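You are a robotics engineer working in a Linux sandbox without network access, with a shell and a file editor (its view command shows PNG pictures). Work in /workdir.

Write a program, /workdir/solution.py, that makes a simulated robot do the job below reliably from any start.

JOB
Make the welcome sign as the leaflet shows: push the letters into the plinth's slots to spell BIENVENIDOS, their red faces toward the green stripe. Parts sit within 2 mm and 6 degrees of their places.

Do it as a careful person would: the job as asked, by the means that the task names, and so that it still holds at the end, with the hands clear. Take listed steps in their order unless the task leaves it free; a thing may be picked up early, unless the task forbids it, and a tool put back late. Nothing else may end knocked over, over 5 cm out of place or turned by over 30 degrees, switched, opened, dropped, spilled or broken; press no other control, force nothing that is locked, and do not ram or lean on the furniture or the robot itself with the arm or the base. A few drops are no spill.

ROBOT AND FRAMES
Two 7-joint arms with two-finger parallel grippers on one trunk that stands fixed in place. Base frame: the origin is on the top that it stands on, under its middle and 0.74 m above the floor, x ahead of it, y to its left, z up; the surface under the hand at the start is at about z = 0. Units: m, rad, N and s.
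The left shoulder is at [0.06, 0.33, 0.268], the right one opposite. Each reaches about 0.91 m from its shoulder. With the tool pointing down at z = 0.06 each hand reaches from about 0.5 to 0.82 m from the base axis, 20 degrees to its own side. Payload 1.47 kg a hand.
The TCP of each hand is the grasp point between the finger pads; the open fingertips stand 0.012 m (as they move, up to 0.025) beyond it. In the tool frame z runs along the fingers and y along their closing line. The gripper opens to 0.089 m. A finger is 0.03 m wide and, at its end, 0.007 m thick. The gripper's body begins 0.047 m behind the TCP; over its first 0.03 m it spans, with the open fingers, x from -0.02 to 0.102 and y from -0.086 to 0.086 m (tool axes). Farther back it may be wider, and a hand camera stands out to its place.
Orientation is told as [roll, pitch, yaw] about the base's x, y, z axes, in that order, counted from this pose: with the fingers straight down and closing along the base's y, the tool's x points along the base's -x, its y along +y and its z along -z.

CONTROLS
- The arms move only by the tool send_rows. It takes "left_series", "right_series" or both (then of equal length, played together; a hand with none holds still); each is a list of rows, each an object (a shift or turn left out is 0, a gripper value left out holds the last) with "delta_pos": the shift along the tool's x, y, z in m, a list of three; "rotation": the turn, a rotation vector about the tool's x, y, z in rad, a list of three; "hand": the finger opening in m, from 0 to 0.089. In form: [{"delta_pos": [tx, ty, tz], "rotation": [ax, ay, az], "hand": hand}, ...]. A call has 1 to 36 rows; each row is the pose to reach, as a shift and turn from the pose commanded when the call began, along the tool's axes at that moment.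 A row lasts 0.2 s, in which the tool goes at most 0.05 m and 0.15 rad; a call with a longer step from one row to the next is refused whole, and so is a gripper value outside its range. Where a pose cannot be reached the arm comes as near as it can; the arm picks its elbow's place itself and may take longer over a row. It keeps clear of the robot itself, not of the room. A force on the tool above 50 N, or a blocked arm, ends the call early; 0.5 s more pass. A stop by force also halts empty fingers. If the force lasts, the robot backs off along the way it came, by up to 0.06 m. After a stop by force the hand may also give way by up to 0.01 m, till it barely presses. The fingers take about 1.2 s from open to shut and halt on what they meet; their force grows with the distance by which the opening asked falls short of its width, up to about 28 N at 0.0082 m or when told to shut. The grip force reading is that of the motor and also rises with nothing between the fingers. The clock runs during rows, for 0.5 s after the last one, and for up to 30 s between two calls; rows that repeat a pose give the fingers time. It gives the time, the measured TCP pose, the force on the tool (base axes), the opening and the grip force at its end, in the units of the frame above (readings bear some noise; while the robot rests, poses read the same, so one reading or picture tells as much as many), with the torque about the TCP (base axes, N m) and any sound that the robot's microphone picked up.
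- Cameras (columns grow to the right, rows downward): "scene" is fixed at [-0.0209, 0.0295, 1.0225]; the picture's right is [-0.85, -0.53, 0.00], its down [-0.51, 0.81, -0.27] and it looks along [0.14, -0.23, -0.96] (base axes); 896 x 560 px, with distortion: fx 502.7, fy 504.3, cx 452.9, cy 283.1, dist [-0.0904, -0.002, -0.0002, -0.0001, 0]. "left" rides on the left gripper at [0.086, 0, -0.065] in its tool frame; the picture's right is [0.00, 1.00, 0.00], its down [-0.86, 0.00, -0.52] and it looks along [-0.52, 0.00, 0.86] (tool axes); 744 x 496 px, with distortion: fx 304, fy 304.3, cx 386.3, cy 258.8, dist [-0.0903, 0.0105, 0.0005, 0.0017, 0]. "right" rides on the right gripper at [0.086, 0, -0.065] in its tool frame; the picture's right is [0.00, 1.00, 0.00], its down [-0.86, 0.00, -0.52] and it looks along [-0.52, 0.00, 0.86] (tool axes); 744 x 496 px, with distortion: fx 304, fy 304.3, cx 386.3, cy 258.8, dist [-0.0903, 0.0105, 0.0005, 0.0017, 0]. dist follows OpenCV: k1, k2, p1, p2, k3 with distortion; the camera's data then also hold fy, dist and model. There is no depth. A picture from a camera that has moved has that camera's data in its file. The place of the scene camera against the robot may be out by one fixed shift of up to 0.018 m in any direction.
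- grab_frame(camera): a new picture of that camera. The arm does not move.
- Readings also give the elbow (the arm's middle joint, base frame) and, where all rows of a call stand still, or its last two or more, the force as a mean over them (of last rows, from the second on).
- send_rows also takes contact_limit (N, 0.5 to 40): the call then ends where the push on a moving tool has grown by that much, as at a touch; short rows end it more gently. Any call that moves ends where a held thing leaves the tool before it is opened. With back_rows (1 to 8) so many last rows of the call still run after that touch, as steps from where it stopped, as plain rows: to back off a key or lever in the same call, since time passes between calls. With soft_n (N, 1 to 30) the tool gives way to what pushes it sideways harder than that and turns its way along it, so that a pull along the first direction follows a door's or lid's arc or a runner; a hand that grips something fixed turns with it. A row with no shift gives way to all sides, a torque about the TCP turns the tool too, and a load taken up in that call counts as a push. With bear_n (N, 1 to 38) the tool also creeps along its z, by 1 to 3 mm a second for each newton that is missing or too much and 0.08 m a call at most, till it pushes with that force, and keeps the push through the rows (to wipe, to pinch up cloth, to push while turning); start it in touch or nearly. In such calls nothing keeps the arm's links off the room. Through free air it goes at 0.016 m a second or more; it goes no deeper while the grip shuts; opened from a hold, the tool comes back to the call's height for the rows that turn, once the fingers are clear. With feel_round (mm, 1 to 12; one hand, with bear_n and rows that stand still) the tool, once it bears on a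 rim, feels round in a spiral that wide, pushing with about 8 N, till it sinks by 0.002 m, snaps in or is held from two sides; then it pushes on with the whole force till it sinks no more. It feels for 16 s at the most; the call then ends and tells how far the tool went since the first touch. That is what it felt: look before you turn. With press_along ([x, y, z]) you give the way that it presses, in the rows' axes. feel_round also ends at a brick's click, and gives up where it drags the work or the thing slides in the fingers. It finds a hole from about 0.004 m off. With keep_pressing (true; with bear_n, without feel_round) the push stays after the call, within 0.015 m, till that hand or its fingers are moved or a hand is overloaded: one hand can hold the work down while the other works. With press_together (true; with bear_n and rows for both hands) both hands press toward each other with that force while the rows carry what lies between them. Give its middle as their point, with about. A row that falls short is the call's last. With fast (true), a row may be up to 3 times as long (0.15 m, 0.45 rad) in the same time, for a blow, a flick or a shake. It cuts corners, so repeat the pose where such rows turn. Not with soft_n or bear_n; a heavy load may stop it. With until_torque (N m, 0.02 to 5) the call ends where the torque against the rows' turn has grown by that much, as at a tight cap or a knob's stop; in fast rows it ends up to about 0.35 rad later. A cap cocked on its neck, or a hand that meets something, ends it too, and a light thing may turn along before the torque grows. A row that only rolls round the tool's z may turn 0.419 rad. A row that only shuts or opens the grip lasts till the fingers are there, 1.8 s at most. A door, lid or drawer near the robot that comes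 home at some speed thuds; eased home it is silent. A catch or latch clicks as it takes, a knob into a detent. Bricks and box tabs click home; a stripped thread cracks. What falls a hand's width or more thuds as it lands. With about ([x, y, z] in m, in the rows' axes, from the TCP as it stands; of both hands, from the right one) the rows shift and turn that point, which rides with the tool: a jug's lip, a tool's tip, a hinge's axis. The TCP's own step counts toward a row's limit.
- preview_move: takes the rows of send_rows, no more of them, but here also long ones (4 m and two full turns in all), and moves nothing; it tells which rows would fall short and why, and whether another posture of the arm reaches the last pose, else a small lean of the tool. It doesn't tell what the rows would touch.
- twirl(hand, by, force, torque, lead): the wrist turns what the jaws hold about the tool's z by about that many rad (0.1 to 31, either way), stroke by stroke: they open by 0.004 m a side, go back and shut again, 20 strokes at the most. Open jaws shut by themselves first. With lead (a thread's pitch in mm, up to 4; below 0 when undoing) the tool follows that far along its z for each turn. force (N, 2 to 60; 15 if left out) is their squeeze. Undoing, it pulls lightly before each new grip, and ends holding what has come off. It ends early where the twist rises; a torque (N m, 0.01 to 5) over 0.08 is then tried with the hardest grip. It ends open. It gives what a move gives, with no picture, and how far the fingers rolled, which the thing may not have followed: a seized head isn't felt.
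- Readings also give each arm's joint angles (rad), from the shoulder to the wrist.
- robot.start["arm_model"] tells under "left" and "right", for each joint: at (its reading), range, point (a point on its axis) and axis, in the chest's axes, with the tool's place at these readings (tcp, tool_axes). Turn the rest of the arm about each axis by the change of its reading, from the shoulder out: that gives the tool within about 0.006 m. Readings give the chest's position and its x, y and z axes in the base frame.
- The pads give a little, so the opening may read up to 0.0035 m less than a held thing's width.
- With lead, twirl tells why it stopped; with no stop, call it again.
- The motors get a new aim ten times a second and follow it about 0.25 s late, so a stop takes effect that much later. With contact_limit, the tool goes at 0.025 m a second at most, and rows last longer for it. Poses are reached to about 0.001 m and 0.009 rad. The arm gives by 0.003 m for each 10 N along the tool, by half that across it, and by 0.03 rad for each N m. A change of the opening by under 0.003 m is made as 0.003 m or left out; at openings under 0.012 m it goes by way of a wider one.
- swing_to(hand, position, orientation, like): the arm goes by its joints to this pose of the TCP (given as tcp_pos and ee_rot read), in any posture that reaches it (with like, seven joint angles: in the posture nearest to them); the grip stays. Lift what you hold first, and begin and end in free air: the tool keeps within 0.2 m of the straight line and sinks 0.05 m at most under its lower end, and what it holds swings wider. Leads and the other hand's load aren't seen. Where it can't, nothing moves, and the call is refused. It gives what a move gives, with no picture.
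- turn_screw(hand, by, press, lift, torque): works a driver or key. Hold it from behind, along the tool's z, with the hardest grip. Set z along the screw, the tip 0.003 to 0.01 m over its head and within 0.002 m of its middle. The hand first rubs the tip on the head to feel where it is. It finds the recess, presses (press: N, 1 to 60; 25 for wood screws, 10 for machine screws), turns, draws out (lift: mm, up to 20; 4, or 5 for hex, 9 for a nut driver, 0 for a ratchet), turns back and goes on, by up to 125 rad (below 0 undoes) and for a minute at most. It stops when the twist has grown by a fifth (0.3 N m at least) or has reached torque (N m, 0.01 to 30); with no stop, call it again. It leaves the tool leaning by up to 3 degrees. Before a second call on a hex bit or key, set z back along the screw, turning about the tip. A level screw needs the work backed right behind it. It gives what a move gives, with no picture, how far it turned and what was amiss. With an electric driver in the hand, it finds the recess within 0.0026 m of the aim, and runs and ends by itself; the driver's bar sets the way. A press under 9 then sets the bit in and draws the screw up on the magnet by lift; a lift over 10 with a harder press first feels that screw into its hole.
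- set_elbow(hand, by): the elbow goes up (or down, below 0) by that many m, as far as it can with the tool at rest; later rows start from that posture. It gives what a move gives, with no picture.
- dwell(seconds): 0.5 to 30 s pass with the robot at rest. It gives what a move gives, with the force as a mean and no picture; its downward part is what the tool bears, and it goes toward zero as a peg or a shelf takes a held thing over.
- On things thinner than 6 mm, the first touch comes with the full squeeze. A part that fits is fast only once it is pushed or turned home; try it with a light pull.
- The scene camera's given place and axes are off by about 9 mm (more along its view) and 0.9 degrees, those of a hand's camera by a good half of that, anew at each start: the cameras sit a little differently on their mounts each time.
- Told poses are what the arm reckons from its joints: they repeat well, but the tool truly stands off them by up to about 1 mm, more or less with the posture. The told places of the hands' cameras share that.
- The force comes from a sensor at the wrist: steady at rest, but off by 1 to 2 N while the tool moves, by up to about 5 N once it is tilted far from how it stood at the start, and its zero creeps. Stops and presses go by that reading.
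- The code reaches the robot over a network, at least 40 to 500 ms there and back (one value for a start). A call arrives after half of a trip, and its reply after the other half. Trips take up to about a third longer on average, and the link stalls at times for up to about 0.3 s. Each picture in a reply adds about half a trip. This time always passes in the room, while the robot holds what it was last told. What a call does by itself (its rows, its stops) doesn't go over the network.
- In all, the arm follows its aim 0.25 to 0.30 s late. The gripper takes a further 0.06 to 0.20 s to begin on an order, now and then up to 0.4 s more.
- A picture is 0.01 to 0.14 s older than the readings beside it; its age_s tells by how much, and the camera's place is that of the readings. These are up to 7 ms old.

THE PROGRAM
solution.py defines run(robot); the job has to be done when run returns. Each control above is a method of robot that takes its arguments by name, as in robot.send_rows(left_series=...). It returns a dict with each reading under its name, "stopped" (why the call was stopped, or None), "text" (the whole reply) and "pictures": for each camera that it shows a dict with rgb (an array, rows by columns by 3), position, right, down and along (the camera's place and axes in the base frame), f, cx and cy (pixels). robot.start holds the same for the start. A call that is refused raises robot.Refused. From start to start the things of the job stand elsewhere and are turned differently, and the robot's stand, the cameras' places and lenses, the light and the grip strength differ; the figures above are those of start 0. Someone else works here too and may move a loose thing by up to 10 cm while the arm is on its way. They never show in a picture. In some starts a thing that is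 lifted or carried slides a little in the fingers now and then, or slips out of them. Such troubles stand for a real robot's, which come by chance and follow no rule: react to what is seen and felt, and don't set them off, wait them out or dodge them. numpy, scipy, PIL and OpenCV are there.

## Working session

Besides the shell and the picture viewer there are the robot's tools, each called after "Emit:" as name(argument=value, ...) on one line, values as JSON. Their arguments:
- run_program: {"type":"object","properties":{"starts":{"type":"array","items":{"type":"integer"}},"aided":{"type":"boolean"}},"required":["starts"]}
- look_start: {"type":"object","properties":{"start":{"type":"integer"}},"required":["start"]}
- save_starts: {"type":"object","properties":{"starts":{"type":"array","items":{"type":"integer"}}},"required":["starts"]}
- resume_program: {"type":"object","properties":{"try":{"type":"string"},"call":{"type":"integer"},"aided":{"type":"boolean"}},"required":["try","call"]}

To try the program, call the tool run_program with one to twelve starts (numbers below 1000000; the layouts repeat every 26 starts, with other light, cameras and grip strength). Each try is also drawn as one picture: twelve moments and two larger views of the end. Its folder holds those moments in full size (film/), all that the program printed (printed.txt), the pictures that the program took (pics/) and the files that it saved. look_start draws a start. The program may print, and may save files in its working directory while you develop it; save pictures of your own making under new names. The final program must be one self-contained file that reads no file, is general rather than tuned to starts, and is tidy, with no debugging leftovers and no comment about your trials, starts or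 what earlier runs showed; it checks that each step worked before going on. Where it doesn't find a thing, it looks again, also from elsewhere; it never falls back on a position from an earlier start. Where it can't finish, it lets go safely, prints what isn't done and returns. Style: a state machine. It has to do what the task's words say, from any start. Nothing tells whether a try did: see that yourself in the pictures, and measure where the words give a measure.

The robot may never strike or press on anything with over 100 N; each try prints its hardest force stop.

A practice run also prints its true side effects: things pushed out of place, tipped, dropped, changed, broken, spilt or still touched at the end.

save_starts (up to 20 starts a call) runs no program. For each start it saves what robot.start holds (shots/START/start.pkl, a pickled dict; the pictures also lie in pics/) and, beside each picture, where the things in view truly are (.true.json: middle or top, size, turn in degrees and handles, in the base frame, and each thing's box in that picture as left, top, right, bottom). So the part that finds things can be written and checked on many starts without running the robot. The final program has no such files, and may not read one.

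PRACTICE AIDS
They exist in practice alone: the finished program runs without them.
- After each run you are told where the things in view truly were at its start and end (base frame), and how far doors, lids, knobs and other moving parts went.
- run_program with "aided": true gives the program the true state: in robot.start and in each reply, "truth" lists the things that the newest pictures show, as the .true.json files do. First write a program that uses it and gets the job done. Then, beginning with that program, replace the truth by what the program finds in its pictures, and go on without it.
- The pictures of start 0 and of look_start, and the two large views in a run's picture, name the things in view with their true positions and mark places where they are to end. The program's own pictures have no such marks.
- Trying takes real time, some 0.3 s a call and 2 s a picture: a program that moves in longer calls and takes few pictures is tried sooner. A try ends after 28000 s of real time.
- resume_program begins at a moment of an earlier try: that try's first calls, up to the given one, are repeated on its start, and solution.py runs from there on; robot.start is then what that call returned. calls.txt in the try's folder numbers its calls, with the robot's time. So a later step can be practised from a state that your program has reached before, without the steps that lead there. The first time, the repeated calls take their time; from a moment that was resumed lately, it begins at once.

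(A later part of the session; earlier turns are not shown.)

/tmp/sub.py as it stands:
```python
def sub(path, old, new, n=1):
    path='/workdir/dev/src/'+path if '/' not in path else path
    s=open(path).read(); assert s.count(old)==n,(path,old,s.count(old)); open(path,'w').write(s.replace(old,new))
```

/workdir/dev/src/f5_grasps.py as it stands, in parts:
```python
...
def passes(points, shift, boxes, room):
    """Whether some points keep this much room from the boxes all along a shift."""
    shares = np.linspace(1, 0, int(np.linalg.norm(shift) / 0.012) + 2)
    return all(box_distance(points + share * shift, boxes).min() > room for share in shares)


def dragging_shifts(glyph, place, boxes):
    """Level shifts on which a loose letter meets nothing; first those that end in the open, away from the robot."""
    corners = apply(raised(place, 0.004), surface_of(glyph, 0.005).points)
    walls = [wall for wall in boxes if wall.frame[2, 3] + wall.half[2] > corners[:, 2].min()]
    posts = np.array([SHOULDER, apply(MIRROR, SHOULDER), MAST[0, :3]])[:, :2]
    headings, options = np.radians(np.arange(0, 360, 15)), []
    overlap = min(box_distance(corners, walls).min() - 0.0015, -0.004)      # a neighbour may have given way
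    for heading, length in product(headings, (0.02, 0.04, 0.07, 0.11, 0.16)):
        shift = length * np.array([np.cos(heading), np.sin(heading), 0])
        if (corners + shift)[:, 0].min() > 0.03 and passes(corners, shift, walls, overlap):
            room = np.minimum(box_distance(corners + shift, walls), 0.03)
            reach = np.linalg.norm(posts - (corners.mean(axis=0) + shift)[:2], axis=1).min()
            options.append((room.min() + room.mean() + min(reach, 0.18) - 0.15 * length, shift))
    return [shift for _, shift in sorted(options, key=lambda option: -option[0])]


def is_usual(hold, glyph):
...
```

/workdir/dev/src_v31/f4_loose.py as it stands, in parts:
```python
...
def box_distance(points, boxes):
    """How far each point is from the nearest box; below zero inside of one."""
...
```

```bash
cd /workdir; sed -n 1,92p dev/src/f5_grasps.py; grep -n "def box_distance" -B2 -A22 dev/src/*.py | cut -d: -f2- | cut -c1-140 | head -60
```

```text
# ---------------------------------------------------------------------------------------------
# Gripping a loose letter, handing it over and laying it down
# ---------------------------------------------------------------------------------------------

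STAND_OFF = 0.12                # how far a hand stands back from a hand-over
LEAST_ROOM = 0.0037
MOST_LEAN = np.radians(48)

# The letter's pose in the tool's frame, the finger opening before and in the grip, the way in, and how good it is.
Grasp = namedtuple("Grasp", "hold opening width way worth")


def hull_points(boxes):
    """Points on the faces of some boxes."""
    points = []
    for frame, half, _ in boxes:
        grid = lattice(*(np.linspace(-1, 1, int(size / 0.005) + 2) for size in half))
        points.append(apply(frame, grid[abs(grid).max(axis=-1) == 1] * half))
    return np.vstack(points)


def frame_with(origin, y, z):
    result = pose(origin)
    result[:3, :3] = np.column_stack((np.cross(y, z), y, z))
    return result


def pinches(glyph):
    """Where a letter can be pinched: the axis, the middle and the width, in its own frame."""
    shoulders = glyph.loops[0][glyph.loops[0][:, 1] > 0.04, 0]
    return ([(0, 0.003 * UP, 2 * glyph.half_width), (0, 0.052 * UP, np.ptp(shoulders)),
             (2, LETTER_MIDDLE, LETTER_HEIGHT + TAB_LENGTH)]
            + [(1, height * UP, THICKNESS) for height in (0.008, 0.03, 0.053)])


def pinching_tools(place, axis, middle, width):
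    """Poses of the tool that pinch a letter there from above, each with how firm its bite is."""
    closing, middle, tip = place[:3, axis], apply(place, middle), fingertip(width)
    down = unit(closing * closing[2] - UP)
    shifts, depths = (-0.014, -0.011, -0.006, 0, 0.006, 0.011, 0.014), (0.002, 0.0035, 0.007, 0.014)
    for sense, lean, shift, depth in product((1, -1), np.radians(np.arange(-45, 46, 15)), shifts, depths):
        tool = frame_with(middle, sense * closing, down) @ pose(turn=(0, lean, 0)) @ pose((shift, 0, -tip))
        tool = shifted(tool, down * (depth + shift * np.sin(lean) - FINGER_WIDTH / 2 * abs(np.sin(lean))))
        x, _, z = apply(inverse(tool), middle)
        bite = min(FINGER_WIDTH / 2 - abs(x), tip - z)
        if bite > 0.0005:
            yield tool, 0.8 * min(bite, 0.006) - 0.1 * abs(x)


def clear_grasps(glyph, place, boxes):
    """The grasps of a loose letter with which the gripper misses the bench and the boxes."""
    usual = place @ inverse(usual_hold(glyph))
    groups = [(width, pinching_tools(place, axis, middle, width)) for axis, middle, width in pinches(glyph)]
    groups.append((THICKNESS, [(usual @ pose((-ahead, 0, 0)), 0.008 - ahead / 4) for ahead in (0, 0.004)]))
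    boxes = [near for near in boxes if box_distance(apply(place, LETTER_MIDDLE), [near]) < 0.2]
    for width, tools in groups:
        openings = [min(width + 2 * play, WIDEST) for play in (0.006, 0.003)]
        shut, *opened = (hull_points(gripper_boxes(np.eye(4), gap)) for gap in [width] + openings)

        def room(tool, points):
            points = apply(raised(tool, 0.003), points)
            return points[:, 2].min() if points[:, 2].min() < LEAST_ROOM else box_distance(points, boxes).min()

        for tool, firmness in tools:
            hold, lean = inverse(tool) @ place, np.arccos(np.clip(-tool[2, 2], -1, 1))
            too_deep = apply(hold, glyph.corners)[:, 2].min() < -0.028
            if lean > MOST_LEAN or too_deep or room(tool, shut) < LEAST_ROOM:
                continue
            for opening, points in zip(openings, opened):
                spare = room(tool, points)
                if spare > LEAST_ROOM:
                    worth = firmness + (opening - width) / 4 + min(spare, 0.008) / 2 - 0.004 * lean
                    yield Grasp(hold, opening, width, unit(tool[:3, 1] * tool[2, 1] - UP), worth)
                    break


def pressing_tools(glyph, place):
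    """Poses of the shut hand with the lowest edge of its fingertips on a loose letter, the upright ones first."""
    surface = surface_of(glyph, 0.003)
    points = apply(place, surface.points[unit(surface.areas) @ place[2, :3] > 0.6])
    spots = [points[np.linalg.norm(points - anchor, axis=1).argmin()]
             for anchor in apply(raised(place, 0.02), np.outer((0.025, 0, 0.055), UP))]
    for lean, spot, yaw in product(np.radians((0, 20, -20, 40, -40)), spots, np.radians(np.arange(0, 360, 30))):
        yield tool_pose(spot, (0, lean, yaw)) @ pose((np.sign(lean) * FINGER_WIDTH / 2, 0, -fingertip(0)))


def passes(points, shift, boxes, room):
    """Whether some points keep this much room from the boxes all along a shift."""
    shares = np.linspace(1, 0, int(np.linalg.norm(shift) / 0.012) + 2)
    return all(box_distance(points + share * shift, boxes).min() > room for share in shares)


dev/src/f4_loose.py-20-
dev/src/f4_loose.py-21-
22:def box_distance(points, boxes):
dev/src/f4_loose.py-23-    """How far each point is from the nearest box; below zero inside of one."""
-1], np.inf)

dev/src/f4_loose.py-26-        beyond = abs(apply(inverse(frame), points)) - half
dev/src/f4_loose.py-27-        outside = np.linalg.norm(np.maximum(beyond, 0), axis=-1)
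dev/src/f4_loose.py-28-        least = np.minimum(least, outside + np.minimum(beyond.max(axis=-1), 0))
dev/src/f4_loose.py-29-    return least
dev/src/f4_loose.py-30-
dev/src/f4_loose.py-31-

dev/src/f4_loose.py-33-    return box(place, (-glyph.half_width, -THICKNESS / 2, 0), (glyph.half_width, THICKNESS / 2, LETTER_HEIGHT))
dev/src/f4_loose.py-34-
dev/src/f4_loose.py-35-

dev/src/f4_loose.py-37-    slots = [seat(plinth, x) for x in SLOT_X] + [seat(rack, *spot) for rack in racks for spot in RACK_SLOTS]
dev/src/f4_loose.py-38-    return ([box(np.eye(4), (-3, -3, -0.01), (-0.01, 3, 0)),
dev/src/f4_loose.py-39-             slab(plinth, PLINTH_LENGTH, PLINTH_WIDTH, 0.0005, [BARE_WOOD]),
dev/src/f4_loose.py-40-             slab(raised(plinth, -0.0005), PLINTH_LENGTH, PLINTH_WIDTH, PLINTH_HEIGHT, [DARK_EDGE])]
dev/src/f4_loose.py-41-            + [slab(rack, RACK_LENGTH, RACK_WIDTH, 0.0005, []) for rack in racks]
dev/src/f4_loose.py-42-            + [slab(raised(rack, -0.0005), RACK_LENGTH, RACK_WIDTH, RACK_HEIGHT, [DARK_EDGE]) for rack in racks]
dev/src/f4_loose.py-43-            + [slab(slot, SLOT_LENGTH, SLOT_WIDTH, 0.001, [BARE_WOOD, DARK_EDGE]) for slot in slots])
dev/src/f4_loose.py-44-
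```

```bash
cd /workdir; sed -n 1,380p dev/src/h_job.py
```

```text
# ---------------------------------------------------------------------------------------------
# The job
# ---------------------------------------------------------------------------------------------

ASIDE = 0.022                   # the plinth's top is plain this far from the slots
HOME_WITHIN = 0.0012
NEARLY_HOME = 0.004             # so deep in its slot, a letter stands by itself
SLOT_TRIES = np.array([(0, 0), (0, 0), (1.3, 0), (-1.3, 0), (0, 0.9), (0, -0.9), (2.6, 0), (-2.6, 0)]) / 1000
MOST_SETBACKS = 40
MOST_FUMBLES = 3                # with one grip; then the letter is put down and taken afresh

# Where the hands look for the plinth and the racks: the hand and the middle of its view along the bench.
LOOKOUTS = (("left", 0.15), ("right", -0.5), ("right", -0.2), ("left", -0.1), ("left", 0.3), ("right", -0.65))
SEARCH_SPOTS = lattice((0.12, 0.32), np.arange(-0.6, 0.4, 0.22), [0]).reshape(-1, 3)


class State(Enum):
    WITHDRAW = auto()
    FIND_PLINTH = auto()
    CALIBRATE = auto()
    TAKE_STOCK = auto()
    CHOOSE = auto()
    PICK = auto()
    CARRY = auto()
    APPROACH = auto()
    GAUGE = auto()
    INSERT = auto()
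    RELEASE = auto()
    PRESS = auto()
    RECOVER = auto()
    FIND_LEAFLET = auto()
    SEARCH = auto()
    GATHER = auto()
    DRAG = auto()
    HAND_OVER = auto()
    LAY_DOWN = auto()
    INSPECT = auto()
    GIVE_UP = auto()
    FINISH = auto()
    DONE = auto()


AFTER_SETBACK = {State.GIVE_UP: State.FINISH, State.FINISH: State.DONE}


# A way to take a letter from its rack: with which hand, how it is then held, from which posture, and how good that is.
Pickup = namedtuple("Pickup", "letter hand hold posture merit")


def lookout_views(y):
    return [view((x, y, 0), 0, np.radians(25), distance) for x in (0.17, 0.22, 0.27) for distance in (0.33, 0.29)]


class SignMaker:
    """The state machine.  Each state is a method of the same name that returns the next state."""

    def __init__(self, robot):
        self.cell = Cell(robot)
        self.space = self.cell.space
        self.arm = self.cell.arms["left"]       # the arm at work
        self.plinth = None
        self.calibrated = set()
        self.racks = []
        self.stock = []                         # the letters that stand in the racks
        self.empty = list(range(len(WORD)))     # the slots still to be filled, in their order
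        self.vouched = set()                    # the slots whose letters were found home from close by
        self.letter = None                      # the letter that is being fetched or held
        self.hold = None                        # its pose in the tool's frame while it is held
        self.loose = False                      # whether it has come to lie somewhere on the bench
        self.pickup = None                      # how it is to be taken from its rack
        self.tried = []                         # the arms and tool poses that have not got it since it came loose
        self.setbacks = 0
        self.fumbles = 0                        # the setbacks since a letter was last gripped or put home

    def run(self):
        state = State.WITHDRAW
        while state is not State.DONE:
            if self.setbacks > MOST_SETBACKS and state not in (State.GIVE_UP, State.FINISH):
                state = State.GIVE_UP
            self.space.variety = 0.003 * min(self.fumbles, 3)
            try:
                NOTE("==", state.name)
                state = getattr(self, state.name.lower())()
            except (Setback, ValueError, IndexError, cv2.error) as setback:
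                self.note_setback(f"{state.name}: {setback}")
                state = AFTER_SETBACK.get(state, State.RECOVER)

    # ----- Helpers -----

    def note_setback(self, what):
        print(what)
        self.setbacks += 1
        self.fumbles += 1

    def engage(self, hand):
        """Gives the bench to one arm."""
        self.arm = self.cell.arms[hand]
        self.arm.other.park()
        return self.arm

    def slot(self):
        """The pose of the next letter when it is home."""
        return seat(self.plinth, SLOT_X[self.empty[0]])

    def outward(self):
        """The direction across the plinth, away from the robot."""
        return self.plinth[:3, 1] * np.sign(self.plinth[0, 1])

    def beside_slot(self, height, hold=None):
        """The tool's pose with the letter this high over its slot, and off it on the far side."""
        return shifted(self.slot(), ASIDE * self.outward() + height * UP) @ inverse(self.hold if hold is None else hold)

    def putting_postures(self, hand, hold):
        aside, home = self.beside_slot(TAB_LENGTH, hold), self.slot() @ inverse(hold)
        return self.space.working_postures(hand, (hovering(aside), aside, home), PARKED, gap=THICKNESS)

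    def holds_letter(self):
        return self.arm.gap > THICKNESS - 0.004

    def placed(self):
        """The letters that are home, by their slots."""
        return {slot: Letter(GLYPHS[name], seat(self.plinth, SLOT_X[slot]))
                for slot, name in enumerate(WORD) if slot not in self.empty}

    def boxes(self, leaflet=True):
        """What is known to stand on the bench."""
        letters = [letter_box(*letter) for letter in self.stock + list(self.placed().values())]
        return fixture_boxes(self.plinth, self.racks) + letters + [easel_box(self.space.easel)] * leaflet

    def take(self, hold, place):
        """Notes that the working hand has gripped the letter at this place, about as intended."""
        self.hold = slipped(hold, slide_between(hold, inverse(self.arm.tool) @ place))
        self.loose, self.tried, self.fumbles = False, [], 0

    def let_go(self):
        """Notes that the letter is no longer held and has to be looked for under the hand."""
        self.letter = self.letter._replace(place=self.arm.tool @ self.hold)
        self.hold, self.loose = None, True

    def note_home(self):
        """Notes that the letter stands in its slot, and returns the slot's number."""
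        self.loose, self.tried, self.fumbles = False, [], 0
        return self.empty.pop(0)

    def part_hands(self):
        """Takes the idle hand away from a hand-over."""
        idle = self.arm.other
        if apart(idle.tool, self.arm.tool)[0] < STAND_OFF:
            idle.grip(max(idle.gap + 0.016, OPENING))
            idle.go(backed(idle.aim, STAND_OFF))
            idle.grip(OPENING)
        idle.park()

    def note_plinth(self, plinth):
        self.plinth = plinth
        corners = apply(plinth, [(*corner, 0) for corner in rectangle(0, 0, PLINTH_LENGTH, PLINTH_WIDTH)])
        self.space.far_side = max(self.space.far_side, corners[:, 0].max())

    # ----- Survey -----

    def withdraw(self):
        """Half shuts the hands, and brings one that is over the leaflet up and back toward its shoulder."""
        for arm in self.cell.arms.values():
            arm.grip(OPENING)
            too_far = arm.tool[0, 3] - 0.3
            if too_far > 0:
                arm.go(raised(arm.aim, max(0.36 - arm.aim[2, 3], 0)))
                homeward = (link_frames(arm.hand, arm.joints)[0, 0, :3, 3] - arm.aim[:3, 3]) * (1, 1, 0)
                arm.go(shifted(arm.aim, homeward * too_far / -homeward[0] - 0.03 * UP))
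        return State.FIND_PLINTH

    def find_plinth(self):
        """Looks along the bench for the plinth; with a letter in a hand, by that hand's camera alone."""
        for hand, y in LOOKOUTS:
            arm = self.engage(hand) if self.hold is None else self.arm
            picture = arm.look_from(lookout_views(y))
            found = picture and guess_plinth([picture], self.empty)
            if found is not None:
                self.note_plinth(found)
                return State.CALIBRATE if self.hold is None else State.CARRY
        raise Setback("the plinth is not to be seen")

    def calibrate(self):
        """Finds how each hand's camera truly sits, by looking at the plinth from several sides."""
        for hand in ("right", "left"):
            if hand in self.calibrated:
                continue
            arm, pictures = self.engage(hand), []
            nearer = np.sign(self.plinth[1, 0]) * (0.09 if hand == "left" else 0.02)
            spots = apply(self.plinth, [(nearer + x, 0, 0) for x in np.linspace(-0.06, 0.06, 4)])
            for heading in np.radians((0, 90, 180, -90)):
                spots = spots[::-1]
                picture = len(pictures) < 3 and arm.look_from(view(spot, heading) for spot in spots)
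                if picture:
                    pictures.append(picture)
            result = len(pictures) > 1 and calibrate(pictures, arm.gap, self.empty)
            if not result:
                raise Setback(f"the {hand} camera's pictures of the plinth do not agree")
            arm.mount, self.plinth = result
            NOTE("mount", arm.mount[:3, 3], turn_of(arm.mount), self.plinth[:2, 3])
            self.calibrated.add(hand)
        return State.TAKE_STOCK

    def take_stock(self):
        """Finds the racks and reads their letters: from the robot's side, and if some are missing from the far side."""
        wanted = [WORD[slot] for slot in self.empty]
        for far_side in (False, True):
            readings = []
            for hand, y in LOOKOUTS:
                picture = self.engage(hand).look_from(lookout_views(y))
                for rack in guess_racks(picture) if picture else ():
                    if all(apart(rack, reading.place)[0] > 0.06 for reading in readings):
                        readings += self.read_rack(rack, picture, far_side)
                self.stock = spell(readings, wanted)
                if len(self.stock) == len(wanted):
                    return State.CHOOSE
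        self.note_setback("Not all letters are to be seen in the racks.")
        return State.CHOOSE

    def read_rack(self, rack, first_picture, far_side):
        """The readings of a rack's slots from closer by; none if it is no rack with letters."""
        if rack[0, 1] < 0:
            rack = rack @ HALF_TURN
        heading = np.arctan2(rack[1, 1], rack[0, 1])
        middle = rack[:3, 3] + LETTER_HEIGHT / 2 * UP
        pictures = [first_picture]
        for turn, slant, back in ((0, 35, 0), (0, 45, 0.03)) + ((np.pi, 35, 0),) * far_side:
            pictures.append(self.arm.look_from(
                view(middle - back * rack[:3, 1], heading + turn + aside, np.radians(slant - less), distance)
                for less in (0, 7, 14) for aside in (0, -0.3, 0.3) for distance in (0.23, 0.26)))
        pictures = [picture for picture in pictures if picture]
        rack = fit_rack(pictures, rack, 0.01) if len(pictures) > 1 else None
        if rack is None:
            return []
        readings = [read_slot(pictures, seat(rack, x, y)) for x, y in RACK_SLOTS]
        NOTE("rack", rack[:2, 3], *["%s %.2f %.2f" % (list(GLYPHS)[r.likeness.argmax()], r.likeness.max(), np.diff(np.sort(r.likeness))[-1]) for r in readings])
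        if max(reading.likeness.max() for reading in readings) < LEGIBLE:
            return []
        self.racks = [known for known in self.racks if apart(known, rack)[0] > 0.1] + [rack]
        return readings

    # ----- One letter -----

    def pickups(self, letters):
        """The ways to take one of these letters that suit both its rack and its slot."""
        for arm, lean in product(self.cell.arms.values(), LEANS):
            hold = usual_hold(letters[0].glyph, lean)
            puts, put_room = self.putting_postures(arm.hand, hold)
            for letter in letters if len(puts) else ():
                grasp = letter.place @ inverse(hold)
                picks, pick_room = self.space.working_postures(arm.hand, (hovering(grasp), grasp), PARKED, WHOLE_HAND)
                if len(picks):
                    onward = (self.space.merit(put_room) - detour(picks[:, None], puts)).max(axis=1)
                    merit = self.space.merit(pick_room) + onward - detour(picks, arm.joints) / 2 - 0.025 * abs(lean)
                    yield Pickup(letter, arm.hand, hold, picks[merit.argmax()], merit.max())

    def choose(self):
        """Settles on the best way to fetch the next letter; after setbacks, on the next best ones in turn."""
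        if not self.empty:
            return State.INSPECT
        glyph = GLYPHS[WORD[self.empty[0]]]
        letters = [letter for letter in self.stock if letter.glyph is glyph]
        if not letters:
            self.letter, self.loose = Letter(glyph, self.slot()), True
            return State.FIND_LEAFLET
        options = sorted(self.pickups(letters), key=lambda pickup: -pickup.merit)
        if not options:
            self.stock = [letter for letter in self.stock if letter is not letters[0]]
            self.letter, self.loose = letters[0], True
            raise Setback(f"no arm can bring the {glyph.name} to its slot in one go")
        self.pickup = options[self.fumbles % len(options)]
        self.letter = self.pickup.letter
        NOTE("choose", glyph.name, self.fumbles, [(o.hand[0], round(slide_between(usual_hold(glyph), o.hold)[2] * 57.3), round(o.merit * 1000)) for o in options[:6]])
        self.engage(self.pickup.hand)
        return State.PICK

    def pick(self):
        arm, (glyph, place), hold = self.arm, self.letter, self.pickup.hold
        arm.travel(self.pickup.posture)
        arm.grip(OPENING)
        rack = min(self.racks, key=lambda known: apart(known, place)[0])
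        seen = fit_rack([arm.look()], rack, 0.0015)
        if seen is not None:
            place = seen @ inverse(rack) @ place
        elif not self.fumbles:
            raise Setback("the rack is not where it was")
        grasp = place @ inverse(hold)
        arm.go(raised(grasp, 0.04))
        arm.go(grasp, 0.01, contact_limit=8)
        arm.grip(0.0)
        if not self.holds_letter():
            raise Setback(f"the {glyph.name} is not in the fingers")
        self.stock = [letter for letter in self.stock if letter is not self.letter]
        self.take(hold, place)
        arm.go(raised(grasp, 0.02), 0.005)
        arm.go(hovering(grasp))
        return State.CARRY

    def carry(self):
        arm = self.arm
        joints = arm.best_of(*self.putting_postures(arm.hand, self.hold))
        if joints is None:
            raise Setback(f"the {arm.hand} arm does not reach the slot")
        arm.travel(joints)
        return State.APPROACH

    def plinth_picture(self):
        """A picture from where the hand is, by which the plinth's pose is made exact; None if it is not there."""
        picture = self.arm.look()
        seen = fit_plinth(picture, self.plinth, self.empty)
        if seen is None:
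            self.note_setback("The plinth is not where it was.")
            self.arm.rise(HOVER_HEIGHT)
            return None
        self.plinth = seen
        return picture

    def approach(self):
        """Looks from over the plinth where it is and how far the letter has sagged, and goes down beside the slot."""
        self.arm.go(self.beside_slot(0.09), contact_limit=8)
        picture = self.plinth_picture()
        if picture is None:
            return State.FIND_PLINTH
        sag = slide_between(self.hold, estimate_hold(picture, self.hold, self.letter.glyph))[1]
        NOTE("spread", np.round(outline_spread(picture, self.hold, self.letter.glyph) * 125, 1), "sag", round(sag * 1000, 1))
        if not self.arm.reach(self.beside_slot(TAB_LENGTH + 0.005 + max(sag, 0)), contact_limit=4):
            self.arm.go(raised(self.arm.aim, 0.005))
        return State.GAUGE

    def gauge(self):
        """Rests the tab on the plinth beside the slot, to feel and see how the letter sits in the fingers."""
        arm, glyph = self.arm, self.letter.glyph
        if arm.reach(self.beside_slot(TAB_LENGTH - 0.008), 0.001, contact_limit=3) or not self.holds_letter():
            raise Setback("the tab did not touch the plinth")
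        picture = self.plinth_picture()
        if picture is None:
            return State.FIND_PLINTH
        NOTE("spread", np.round(outline_spread(picture, self.hold, glyph) * 125, 1))
        self.hold = estimate_hold(picture, self.hold, glyph, resting=True)
        NOTE("hold", slide_between(usual_hold(glyph), self.hold) * (1000, 1000, 57))
        if abs(slide_between(usual_hold(glyph), self.hold)[2]) > MOST_TILT:
            raise Setback(f"the {glyph.name} has turned in the fingers")
        arm.go(self.beside_slot(TAB_LENGTH + 0.008))
        return State.INSERT

    def shortfall(self):
        """How far the held letter is above home."""
        return (self.arm.tool @ self.hold)[2, 3] - self.slot()[2, 3]

    def push_letter(self, force):
        """Pushes the held letter toward its tab, giving way to the sides."""
        self.arm.bear(force, soft_n=2, press_along=(-self.hold[:3, 2]).tolist())

    def insert(self):
        """Lowers the tab into the slot, trying a little to each side if need be, and pushes the letter home."""
        arm = self.arm
        for offset in SLOT_TRIES:
            home = self.slot() @ pose((*offset, 0)) @ inverse(self.hold)
            arm.go(raised(home, TAB_LENGTH + 0.008), contact_limit=4)
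            arm.reach(raised(home, -0.002), 0.002, contact_limit=5)
            NOTE("short", round(self.shortfall() * 1000, 1), apply(inverse(self.slot()) @ arm.tool @ self.hold, (0, 0, -0.012))[:2] * 1000)
            if self.shortfall() < TAB_LENGTH - 0.001:
                self.push_letter(10)
            if self.shortfall() < TAB_LENGTH - 0.003:
                break
            arm.rise(arm.tool[2, 3] + 0.009)
        for force in (15, 20):
            if HOME_WITHIN < self.shortfall() < TAB_LENGTH - 0.003:
                self.push_letter(force)
        NOTE("seated", round(self.shortfall() * 1000, 1), apply(inverse(self.slot()) @ arm.tool @ self.hold, (0, 0, -0.006))[:2] * 1000)
        if not -2 * HOME_WITHIN < self.shortfall() < NEARLY_HOME or not self.holds_letter():
            raise Setback(f"the {self.letter.glyph.name} does not go home")
        return State.RELEASE

    def release(self):
        """Lets go.  Close to a column of the robot, the fingers open only a little and the hand edges away from it."""
        arm, is_home = self.arm, self.shortfall() < HOME_WITHIN
        way_up = np.vstack((arm.joints, follow(arm.hand, arm.joints, hovering(arm.tool))))
        cramped = self.space.clearance(arm.hand, way_up, arm.other.joints, FINGERS).min() < ROOMY
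        arm.grip(NARROW_OPENING if cramped else OPENING)
```

```bash
cd /workdir; sed -n 380,730p dev/src/h_job.py
```

```text
        arm.grip(NARROW_OPENING if cramped else OPENING)
        self.let_go()
        if is_home:
            self.note_home()
        if cramped:
            arm.reach(shifted(arm.aim, 0.0015 * self.outward()), contact_limit=4)
            arm.reach(raised(arm.aim, WORK_HEIGHT + 0.038 - arm.aim[2, 3]), 0.01, contact_limit=8)
            if arm.tool[2, 3] > WORK_HEIGHT + 0.03:
                arm.reach(shifted(arm.aim, ASIDE * self.outward()), contact_limit=8)
        arm.rise(HOVER_HEIGHT)
        return State.CHOOSE if is_home else State.PRESS

    def press(self):
        """Presses on the top of a letter that may not be quite home, and feels how high it stands."""
        arm, glyph = self.arm, self.letter.glyph
        home = raised(self.slot() @ inverse(usual_hold(glyph)), LETTER_HEIGHT - GRIP_HEIGHT + fingertip(0))
        arm.grip(0.0)
        arm.go(raised(home, 0.012), contact_limit=8)
        arm.reach(raised(home, -0.003), 0.001, contact_limit=4)
        arm.bear(12)
        NOTE("pressed", (arm.tool[2, 3] - home[2, 3]) * 1000)
        if abs(arm.tool[2, 3] - home[2, 3]) > HOME_WITHIN:
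            raise Setback(f"the {glyph.name} does not stand home")
        self.note_home()
        arm.rise(HOVER_HEIGHT)
        return State.CHOOSE

    # ----- After a setback -----

    def clear_hands(self):
        """Brings the hands up and apart, wherever a step has left them."""
        arm = self.arm
        if self.hold is not None and not self.holds_letter():
            self.let_go()
        if self.hold is None:
            arm.grip(np.clip(arm.gap + 0.006, NARROW_OPENING, WIDEST).item())
        self.part_hands()
        arm.rise(HOVER_HEIGHT)

    def recover(self):
        """Goes on from what the working hand holds."""
        self.clear_hands()
        if self.hold is not None:
            hopeful = is_usual(self.hold, self.letter.glyph) and self.fumbles < MOST_FUMBLES
            return State.CARRY if hopeful else State.LAY_DOWN
        self.arm.grip(OPENING)
        if self.loose:
            return State.FIND_LEAFLET
        return State.FIND_PLINTH if self.empty else State.INSPECT

    def find_leaflet(self):
        """Finds where the leaflet truly stands, so that the hands may search and work beside it."""
        if self.space.leaflet is None:
            ahead = np.array([self.space.far_side + 0.17, self.plinth[1, 3], 0.15])
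            evidences = []
            for heading in np.radians((30, 0, -30))[::1 if self.arm.tool[1, 3] < ahead[1] else -1]:
                picture = self.arm.look_from(
                    view(ahead, heading + aside, np.radians(slant), distance)
                    for slant, aside, distance in product((50, 40, 30), (0, -0.15, 0.15), (0.3, 0.34, 0.26)))
                if picture:
                    evidences.append(Evidence(picture, self.boxes(leaflet=False), self.arm.gap))
            if len(evidences) > 1:
                self.space.leaflet = find_leaflet(evidences, pose((ahead[0] - 0.08, ahead[1], 0), -np.pi / 2 * UP))
        return State.SEARCH

    def look_around(self, spot, count, slant, distance):
        """The evidence of so many pictures of a spot, each from another side."""
        evidences = []
        for hand in (self.arm.hand, self.arm.other.hand):
            arm = self.engage(hand)
            heading = np.arctan2(-arm.tool[1, 0], -arm.tool[0, 0])
            for turn in np.arange(count) * 2 * np.pi / count:
                picture = arm.look_from(
                    view(spot, heading + turn + aside, slant + lean, distance + more) for more, lean, aside
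                    in product((0, 0.05), (0, -0.2, 0.2), (0, -0.4, 0.4, -0.8, 0.8)))
                if picture:
                    evidences.append(Evidence(picture, self.boxes(), arm.gap))
            if len(evidences) > 1:
                break
        return evidences

    def is_lost_letter(self, found, evidences):
        """Whether the pictures bear out a find, and do not clearly speak for another letter."""
        rivals = (locate(evidences, glyph, apply(found.place, LETTER_MIDDLE), self.space.rng)
                  for glyph in GLYPHS.values() if glyph is not self.letter.glyph)
        return found.votes > 100 and found.denied < 0.2 and all(rival.votes < 1.1 * found.votes for rival in rivals)

    def search(self):
        """Looks for the loose letter where it was last known to be, then all over the bench."""
        glyph, last = self.letter.glyph, apply(self.letter.place, LETTER_MIDDLE) * (1, 1, 0)
        for spot in [last] + sorted(SEARCH_SPOTS, key=lambda other: np.linalg.norm(other - last)):
            evidences = self.look_around(spot, 2, CLEAR_SIGHT, 0.29)
            for likely in likely_spots(evidences, spot, 0.25):
                found = locate(evidences, glyph, likely, self.space.rng)
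                NOTE("rough", likely, apply(found.place, LETTER_MIDDLE), found[1:])
                if found.votes < 40 or found.denied > 0.3:
                    continue
                middle = apply(found.place, LETTER_MIDDLE)
                closer = self.look_around(middle, 3, np.radians(30), 0.22)
                found = locate(closer + evidences, glyph, middle, self.space.rng)
                NOTE("close", len(closer), apply(found.place, LETTER_MIDDLE), found[1:], np.round(found.place[2, :3], 2))
                if self.is_lost_letter(found, closer + evidences):
                    self.letter = Letter(glyph, levelled(found.place))
                    distance, angle = apart(self.slot(), found.place)
                    if distance > 0.002 or angle > np.radians(6):
                        return State.GATHER
                    self.vouched.add(self.note_home())
                    return State.CHOOSE
        print(f"The {glyph.name} is nowhere to be seen.")
        return State.GIVE_UP

    def was_tried(self, arm, tool):
        return any(arm is other and np.less(apart(tool, before), (0.02, 0.4)).all() for other, before in self.tried)

    def plan_gathering(self, glyph, place):
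        """The best grasp of a loose letter, with the arm, its posture and the state that follows; or None."""
        puts = {hand: len(self.putting_postures(hand, usual_hold(glyph))[0]) > 0 for hand in HANDS}
        options = []
        for grasp in clear_grasps(glyph, place, self.boxes()):
            usual, passable = is_usual(grasp.hold, glyph), can_hand_over(grasp.hold, glyph)
            for arm in self.cell.arms.values():
                if usual and puts[arm.hand]:
                    bonus, onward = 0.02, State.CARRY
                elif passable and puts[arm.other.hand]:
                    bonus, onward = 0.01, State.HAND_OVER
                else:
                    bonus, onward = 0, State.LAY_DOWN
                options.append((grasp.worth + bonus + 0.001 * (arm is self.arm), grasp, arm, onward))
        best, plan = -np.inf, None
        for worth, grasp, arm, onward in sorted(options, key=lambda option: -option[0]):
            tool = place @ inverse(grasp.hold)
            if worth + ROOMY <= best or self.was_tried(arm, tool):
                continue
            near = shifted(tool, -0.03 * grasp.way)
            starts, clearances = self.space.working_postures(arm.hand, (hovering(near), near, tool), PARKED,
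                                                             WHOLE_HAND, grasp.opening)
            if len(starts) and worth + min(clearances.max(), ROOMY) > best:
                best = worth + min(clearances.max(), ROOMY)
                plan = grasp, arm, arm.best_of(starts, clearances), onward
        return plan

    def gather(self):
        """Picks the loose letter up, however it lies."""
        glyph, place = self.letter
        plan = self.plan_gathering(glyph, place)
        if plan is None:
            return State.DRAG
        grasp, arm, joints, onward = plan
        tool = place @ inverse(grasp.hold)
        near = shifted(tool, -0.03 * grasp.way)
        NOTE("gather", arm.hand, onward.name, grasp[1:], apply(inverse(grasp.hold), 0.024 * UP) * 1000, grasp.hold[2, :3])
        self.tried.append((arm, tool))
        self.engage(arm.hand).travel(joints)
        arm.grip(grasp.opening)
        arm.go(near, contact_limit=8)
        arm.reach(tool, 0.004, contact_limit=4)
        if apart(arm.tool, tool)[0] > 0.004:
            raise Setback(f"the fingers do not get round the {glyph.name}")
        arm.grip(0.0)
        if abs(arm.gap - grasp.width) > 0.0045:
            raise Setback(f"the {glyph.name} is not in the fingers")
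        self.take(grasp.hold, place)
        arm.go(near, 0.006)
        arm.go(hovering(near))
        return onward

    def possible_drags(self):
        """The ways to drag the loose letter, each as the arm, its posture, the tool's pose and the shift."""
        boxes, hand = self.boxes(), hull_points(gripper_boxes(np.eye(4), 0))
        presses = [(arm, tool) for tool in pressing_tools(*self.letter) for arm in self.cell.arms.values()
                   if not self.was_tried(arm, tool) and box_distance(apply(tool, hand), boxes).min() > LEAST_ROOM
                   and len(self.space.working_postures(arm.hand, (hovering(tool), tool), PARKED, WHOLE_HAND)[0])]
        for shift in dragging_shifts(*self.letter, boxes):
            for arm, tool in presses:
                if passes(apply(tool, hand), shift, boxes, LEAST_ROOM):
                    way = (hovering(tool), tool, shifted(tool, shift), hovering(shifted(tool, shift)))
                    starts, clearances = self.space.working_postures(arm.hand, way, PARKED, WHOLE_HAND)
                    joints = arm.best_of(starts, clearances - 0.003)
                    if joints is not None:
                        yield arm, joints, tool, shift
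                        break

    def plan_dragging(self):
        """A drag after which the loose letter can be gripped, or else the one that promises most; or None."""
        (glyph, place), drags = self.letter, list(islice(self.possible_drags(), 8))
        freeing = (drag for drag in drags if self.plan_gathering(glyph, shifted(place, drag[-1])))
        return next(freeing, drags[0] if drags else None)

    def drag(self):
        """Draws a letter that cannot be gripped where it lies into the open, under the fingertips."""
        glyph, place = self.letter
        plan = self.plan_dragging()
        if plan is None and self.tried:
            self.tried = []
            return State.GATHER
        if plan is None:
            print(f"No hand can get at the {glyph.name}.")
            return State.GIVE_UP
        self.note_setback(f"The {glyph.name} has to be drawn into the open.")
        arm, joints, tool, shift = plan
        NOTE("drag", arm.hand, tool[:3, 3], tool[:3, 2], shift)
        self.tried.append((arm, tool))
        self.engage(arm.hand).travel(joints)
        arm.grip(0.0)
        arm.go(raised(tool, 0.012), contact_limit=8)
        if arm.reach(raised(tool, -0.006), 0.001, contact_limit=3):
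            raise Setback(f"the fingertips did not meet the {glyph.name}")
        arm.reach(raised(arm.aim, -0.0015))
        arm.reach(shifted(arm.aim, shift), 0.005, contact_limit=10)
        self.letter = Letter(glyph, shifted(place, (arm.tool[:3, 3] - tool[:3, 3]) * (1, 1, 0)))
        arm.rise(HOVER_HEIGHT)
        arm.grip(OPENING)
        return State.SEARCH

    def taking_postures(self, place, giver):
        """The idle arm's postures from which it can go in and take a letter from the giver's posture."""
        hand, tool = self.arm.other.hand, place @ inverse(usual_hold(self.letter.glyph))
        starts, clearances = self.space.working_postures(hand, (backed(tool, STAND_OFF), tool), None)
        return starts, np.minimum(clearances, self.space.clearance(hand, starts, giver)) if len(starts) else clearances

    def plan_meeting(self):
        """The posture in which the working arm holds the letter out to the other one; or None."""
        for place in meeting_places(self.arm.hand, self.hold):
            tool = place @ inverse(self.hold)
            starts, clearances = self.space.working_postures(self.arm.hand, (tool, backed(tool, STAND_OFF)), PARKED, 0)
            joints = self.arm.best_of(starts, clearances - 0.01)
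            if joints is not None and (self.taking_postures(place, joints)[1] > 0.012).any():
                return joints
        return None

    def hand_over(self):
        """Holds the letter out by its foot, so that the other hand can take it the usual way."""
        giver, taker, glyph = self.arm, self.arm.other, self.letter.glyph
        joints = self.plan_meeting()
        if joints is None:
            raise Setback("the hands cannot meet")
        giver.travel(joints)
        evidence = Evidence(giver.look(), self.boxes(), giver.gap)
        expected = np.tile(giver.tool @ self.hold, (12, 1, 1))
        found = settle([evidence], glyph, expected, HELD_STAGES, self.space.rng, giver.tool)
        NOTE("held", found[1:], (inverse(giver.tool @ self.hold) @ found.place)[:3, 3] * 1000, np.degrees(turn_of(inverse(giver.tool @ self.hold) @ found.place)), apply(found.place, LETTER_MIDDLE))
        if found.denied > 0.25 or not can_hand_over(inverse(giver.tool) @ found.place, glyph):
            raise Setback(f"the {glyph.name} sits badly in the fingers")
        self.hold, hold = inverse(giver.tool) @ found.place, usual_hold(glyph)
        joints = taker.best_of(*self.taking_postures(found.place, giver.joints))
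        if joints is None:
            raise Setback("the hands cannot meet")
        tool = found.place @ inverse(hold)
        taker.travel(joints)
        taker.grip(OPENING)
        taker.go(backed(tool, 0.05))
        taker.go(tool, 0.008, contact_limit=5)
        taker.grip(0.0)
        if abs(taker.gap - THICKNESS) > 0.003:
            raise Setback(f"the {taker.hand} hand did not get the {glyph.name}")
        self.arm = taker
        self.take(hold, found.place)
        self.part_hands()
        return State.CARRY

    def plan_laying(self):
        """The tool's pose that sets the held letter down, and the posture over it."""
        arm, options = self.arm, []
        for tool in laying_tools(self.letter.glyph, self.hold, arm.gap, self.boxes()):
            way = (hovering(tool), tool, backed(tool, 0.05), hovering(backed(tool, 0.05)))
            starts, clearances = self.space.working_postures(arm.hand, way, PARKED, WHOLE_HAND)
            if (clearances > 0.006).any():
                merit = arm.merit(starts, clearances - 0.006) - 0.0002 * len(options)
                options.append((merit.max(), tool, starts[merit.argmax()]))
                if len(options) > 3:
                    break
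        if not options:
            raise Setback("there is no free place on the bench")
        return max(options, key=lambda option: option[0])[1:]

    def set_down(self):
        arm, (tool, joints) = self.arm, self.plan_laying()
        arm.travel(joints)
        arm.go(raised(tool, 0.035))
        arm.reach(raised(tool, -0.008), 0.003, contact_limit=3)
        arm.go(raised(arm.aim, 0.001))
        arm.grip(min(arm.gap + 0.016, WIDEST))
        self.let_go()
        arm.go(backed(arm.aim, 0.05), 0.01)
        arm.rise(HOVER_HEIGHT)
        arm.grip(OPENING)

    def lay_down(self):
        """Puts down a letter that is held the wrong way, to pick it up afresh."""
        self.note_setback(f"The {self.letter.glyph.name} has to be put down and gripped afresh.")
        self.set_down()
        return State.FIND_LEAFLET

    # ----- The end -----

    def face_picture(self, place):
        """A picture of the red side of a place on the plinth, with the plinth's pose in it; or None."""
        heading = np.arctan2(place[1, 1], place[0, 1])
        views = [view(apply(place, LETTER_MIDDLE), heading + aside, np.radians(slant), distance)
                 for aside, slant, distance in product((0, -0.4, 0.4), (45, 38, 30), (0.23, 0.2, 0.26))]
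        for hand in (self.arm.hand, self.arm.other.hand):
            picture = self.engage(hand).look_from(views)
            if picture:
                seen = fit_plinth(picture, self.plinth, self.empty)
                return picture, guess_plinth([picture], self.empty) if seen is None else seen
        return None, None

    def inspect(self):
        """Looks at the red side of the sign.  A letter that is not seen to be home is treated as a lost one."""
        doubtful = [slot for slot in range(len(WORD)) if slot not in self.vouched]
        for slot in sorted(doubtful, key=lambda other: abs(SLOT_X[other])):
            if slot not in doubtful:
                continue
            picture, plinth = self.face_picture(self.placed()[slot].place)
            if plinth is not None:
                self.note_plinth(plinth)
                doubtful = [other for other in doubtful if not stands_at(picture, *self.placed()[other])]
            if slot in doubtful:
                self.letter, self.loose = self.placed()[slot], True
                self.empty.append(slot)
                raise Setback(f"the {WORD[slot]} is not seen to be home")
        print("The sign is done.")
        return State.FINISH

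    def give_up(self):
        """Tells what is not done, and puts down what the hand holds."""
        missing = ", ".join(f"the {WORD[slot]} in slot {slot + 1}" for slot in self.empty)
        print("Not done:", missing or "the last look at the sign")
        self.clear_hands()
        if self.hold is not None:
            self.set_down()
        return State.FINISH

    def finish(self):
        """Brings both hands clear."""
        if self.hold is not None:
            self.arm.reach(raised(self.arm.aim, -self.arm.aim[2, 3]), 0.006, contact_limit=3)
            self.arm.grip(min(self.arm.gap + 0.016, WIDEST))
        self.arm.rise(HOVER_HEIGHT)
        for arm in (self.arm, self.arm.other):
            arm.park()
        return State.DONE


def run(robot):
    SignMaker(robot).run()
```

```bash
cd /workdir/dev/src; python3 - <<'PY'
exec(open('/tmp/sub.py').read())
sub('f5_grasps.py','''    overlap = min(box_distance(corners, walls).min() - 0.0015, -0.004)      # a neighbour may have given way
    for heading, length in product(headings, (0.02, 0.04, 0.07, 0.11, 0.16)):
        shift = length * np.array([np.cos(heading), np.sin(heading), 0])
        if (corners + shift)[:, 0].min() > 0.03 and passes(corners, shift, walls, overlap):
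            room = np.minimum(box_distance(corners + shift, walls), 0.03)
            reach = np.linalg.norm(posts - (corners.mean(axis=0) + shift)[:2], axis=1).min()
''','''    for heading, length in product(headings, (0.02, 0.04, 0.07, 0.11, 0.16)):
        shift = length * np.array([np.cos(heading), np.sin(heading), 0])
        way = corners + np.linspace(0, 1, int(length / 0.006) + 2)[:, None, None] * shift
        distances = box_distance(way, walls)
        overlaps = np.maximum(-distances, 0).mean(axis=1)       # not zero at first if it leans on a neighbour
        if way[-1, :, 0].min() > 0.03 and overlaps.max() < overlaps[0] + 0.00005:
            room = np.minimum(distances[-1], 0.03)
            reach = np.linalg.norm(posts - way[-1].mean(axis=0)[:2], axis=1).min()
''')
PY
cd /workdir; dev/build.sh; time python3 /tmp/t9.py '033*' v 2>&1 | cut -c1-220 | tail -30
```

```text
033_start15 113 B [ 221. -413.   74.] [-0.01  0.01  1.  ] ('right', 'CARRY', np.float64(15.0), 9, array([ 0., -0., -1.])) drag ('right', array([ 220., -410.,  114.]), array([20.,  0.,  0.])) 12
033_start15 292 V [ 290. -202.    4.] [0. 1. 0.] ('left', 'LAY_DOWN', np.float64(9.2), 73, array([-0., -1.,  0.])) drag ('left', array([ 291., -203.,   33.]), array([-5., 19.,  0.])) 6
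033_start15 316 V [ 284. -182.    5.] [0. 1. 0.] ('left', 'LAY_DOWN', np.float64(9.8), 73, array([-0., -1., -0.])) drag ('left', array([ 286., -183.,   33.]), array([ 0., 20.,  0.])) 7
033_start15 351 V [301.  49.   4.] [0. 1. 0.] ('left', 'HAND_OVER', np.float64(9.8), 39, array([-0., -1., -0.])) drag ('left', array([303.,  49.,  33.]), array([10., 17.,  0.])) 9
033_start15 511 D [ 153. -523.   22.] [ 0. -1.  0.] ('right', 'HAND_OVER', np.float64(8.4), 34, array([ 0.,  1., -0.])) drag ('right', array([ 154., -528.,   51.]), array([20.,  0.,  0.])) 10
033_start15 538 D [ 159. -523.   22.] [ 0. -1. -0.] ('right', 'HAND_OVER', np.float64(8.4), 34, array([0., 1., 0.])) drag ('right', array([ 160., -528.,   51.]), array([20.,  0.,  0.])) 11
033_start15 620 O [232. -59.  75.] [-0.    0.01  1.  ] ('left', 'CARRY', np.float64(15.0), 9, array([-0., -0., -1.])) drag ('left', array([230., -58., 136.]), array([20.,  0.,  0.])) 14
033_start15 652 O [293. -51.   4.] [0. 1. 0.] None drag ('left', array([293., -46.,  33.]), array([ 28., 106.,   0.])) 6
033_start15 680 O [320.  51.   5.] [ 0.  1. -0.] ('left', 'HAND_OVER', np.float64(9.8), 34, array([ 0., -1.,  0.])) drag ('left', array([320.,  56.,  33.]), array([20.,  0.,  0.])) 9
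033_start21 143 I [227. 147.  54.] [-0.06 -0.32  0.95] None drag ('left', array([236., 147., 114.]), array([-35.,  61.,   0.])) 11
033_start25 108 B [ 396. -487.    4.] [-0. -1.  0.] ('right', 'HAND_OVER', np.float64(9.8), 35, array([ 0.,  1., -0.])) drag ('right', array([ 396., -483.,   33.]), array([20.,  0.,  0.])) 8
033_start25 134 B [ 410. -488.    4.] [ 0. -1.  0.] ('right', 'HAND_OVER', np.float64(9.8), 35, array([ 0.,  1., -0.])) drag ('right', array([ 410., -484.,   33.]), array([20.,  0.,  0.])) 8
033_start25 267 N [248.  -3.  57.] [-1.    0.02 -0.02] ('left', 'LAY_DOWN', np.float64(11.7), 9, array([ 1.  , -0.  ,  0.02])) drag ('left', array([250.,  -5., 100.]), array([20.,  0.,  0.])) 11
033_start25 338 N [329.  71.   4.] [ 0. -1.  0.] ('left', 'HAND_OVER', np.float64(6.3), 37, array([-0.  ,  0.97,  0.26])) drag ('left', array([329.,  69.,  33.]), array([-10.,  17.,   0.])) 9
033_start25 485 I [ 375. -245.    4.] [-0. -1.  0.] ('left', 'LAY_DOWN', np.float64(6.6), 14, array([ 0.,  1., -0.])) drag ('left', array([ 375., -246.,   33.]), array([-5., 19.,  0.])) 5
033_start25 524 I [ 368. -226.    5.] [-0. -1. -0.] ('left', 'LAY_DOWN', np.float64(7.3), 22, array([-0.,  1.,  0.])) drag ('left', array([ 368., -228.,   33.]), array([ 0., 20.,  0.])) 5
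033_start25 555 I [329.   3.   4.] [ 0. -1.  0.] ('left', 'HAND_OVER', np.float64(9.8), 22, array([ 0.,  1., -0.])) drag ('left', array([327.,   2.,  33.]), array([14., 14.,  0.])) 7
033_start25 654 O [363.  -9.  17.] [-1.    0.01 -0.  ] ('left', 'LAY_DOWN', np.float64(11.8), 73, array([ 1.  , -0.01, -0.  ])) drag ('left', array([364.,  -8.,  59.]), array([-14.,  14.,   0.])) 13
033_start25 690 O [348.   4.  18.] [-1.    0.02 -0.01] ('left', 'LAY_DOWN', np.float64(11.7), 9, array([1.  , 0.  , 0.01])) drag ('left', array([350.,   6.,  59.]), array([-5., 19.,  0.])) 13
033_start25 724 O [324.  68.   4.] [ 0. -1.  0.] ('left', 'HAND_OVER', np.float64(5.6), 34, array([-0.  ,  0.97,  0.26])) drag ('left', array([324.,  63.,  33.]), array([-5., 19.,  0.])) 8
033_start5 132 I [207.  68.   4.] [-0.  1.  0.] ('left', 'LAY_DOWN', np.float64(4.7), 14, array([-0., -1., -0.])) drag ('left', array([237.,  62.,  33.]), array([10., 17.,  0.])) 4
033_start5 166 I [217.  84.   4.] [-0.  1.  0.] ('left', 'LAY_DOWN', np.float64(4.9), 14, array([ 0., -1., -0.])) drag ('left', array([218.,  82.,  33.]), array([ 68., -18.,   0.])) 6
033_start5 201 I [308.  21.   4.] [-0.  1.  0.] ('left', 'HAND_OVER', np.float64(6.3), 22, array([-0.  , -0.97,  0.26])) drag ('left', array([309.,  20.,  33.]), array([20.,  0.,  0.])) 8
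Counter({'HAND_OVER': 10, 'LAY_DOWN': 9, 'CARRY': 2, None: 2})
real	3m20.553s
user	3m20.037s
sys	0m0.540s
```

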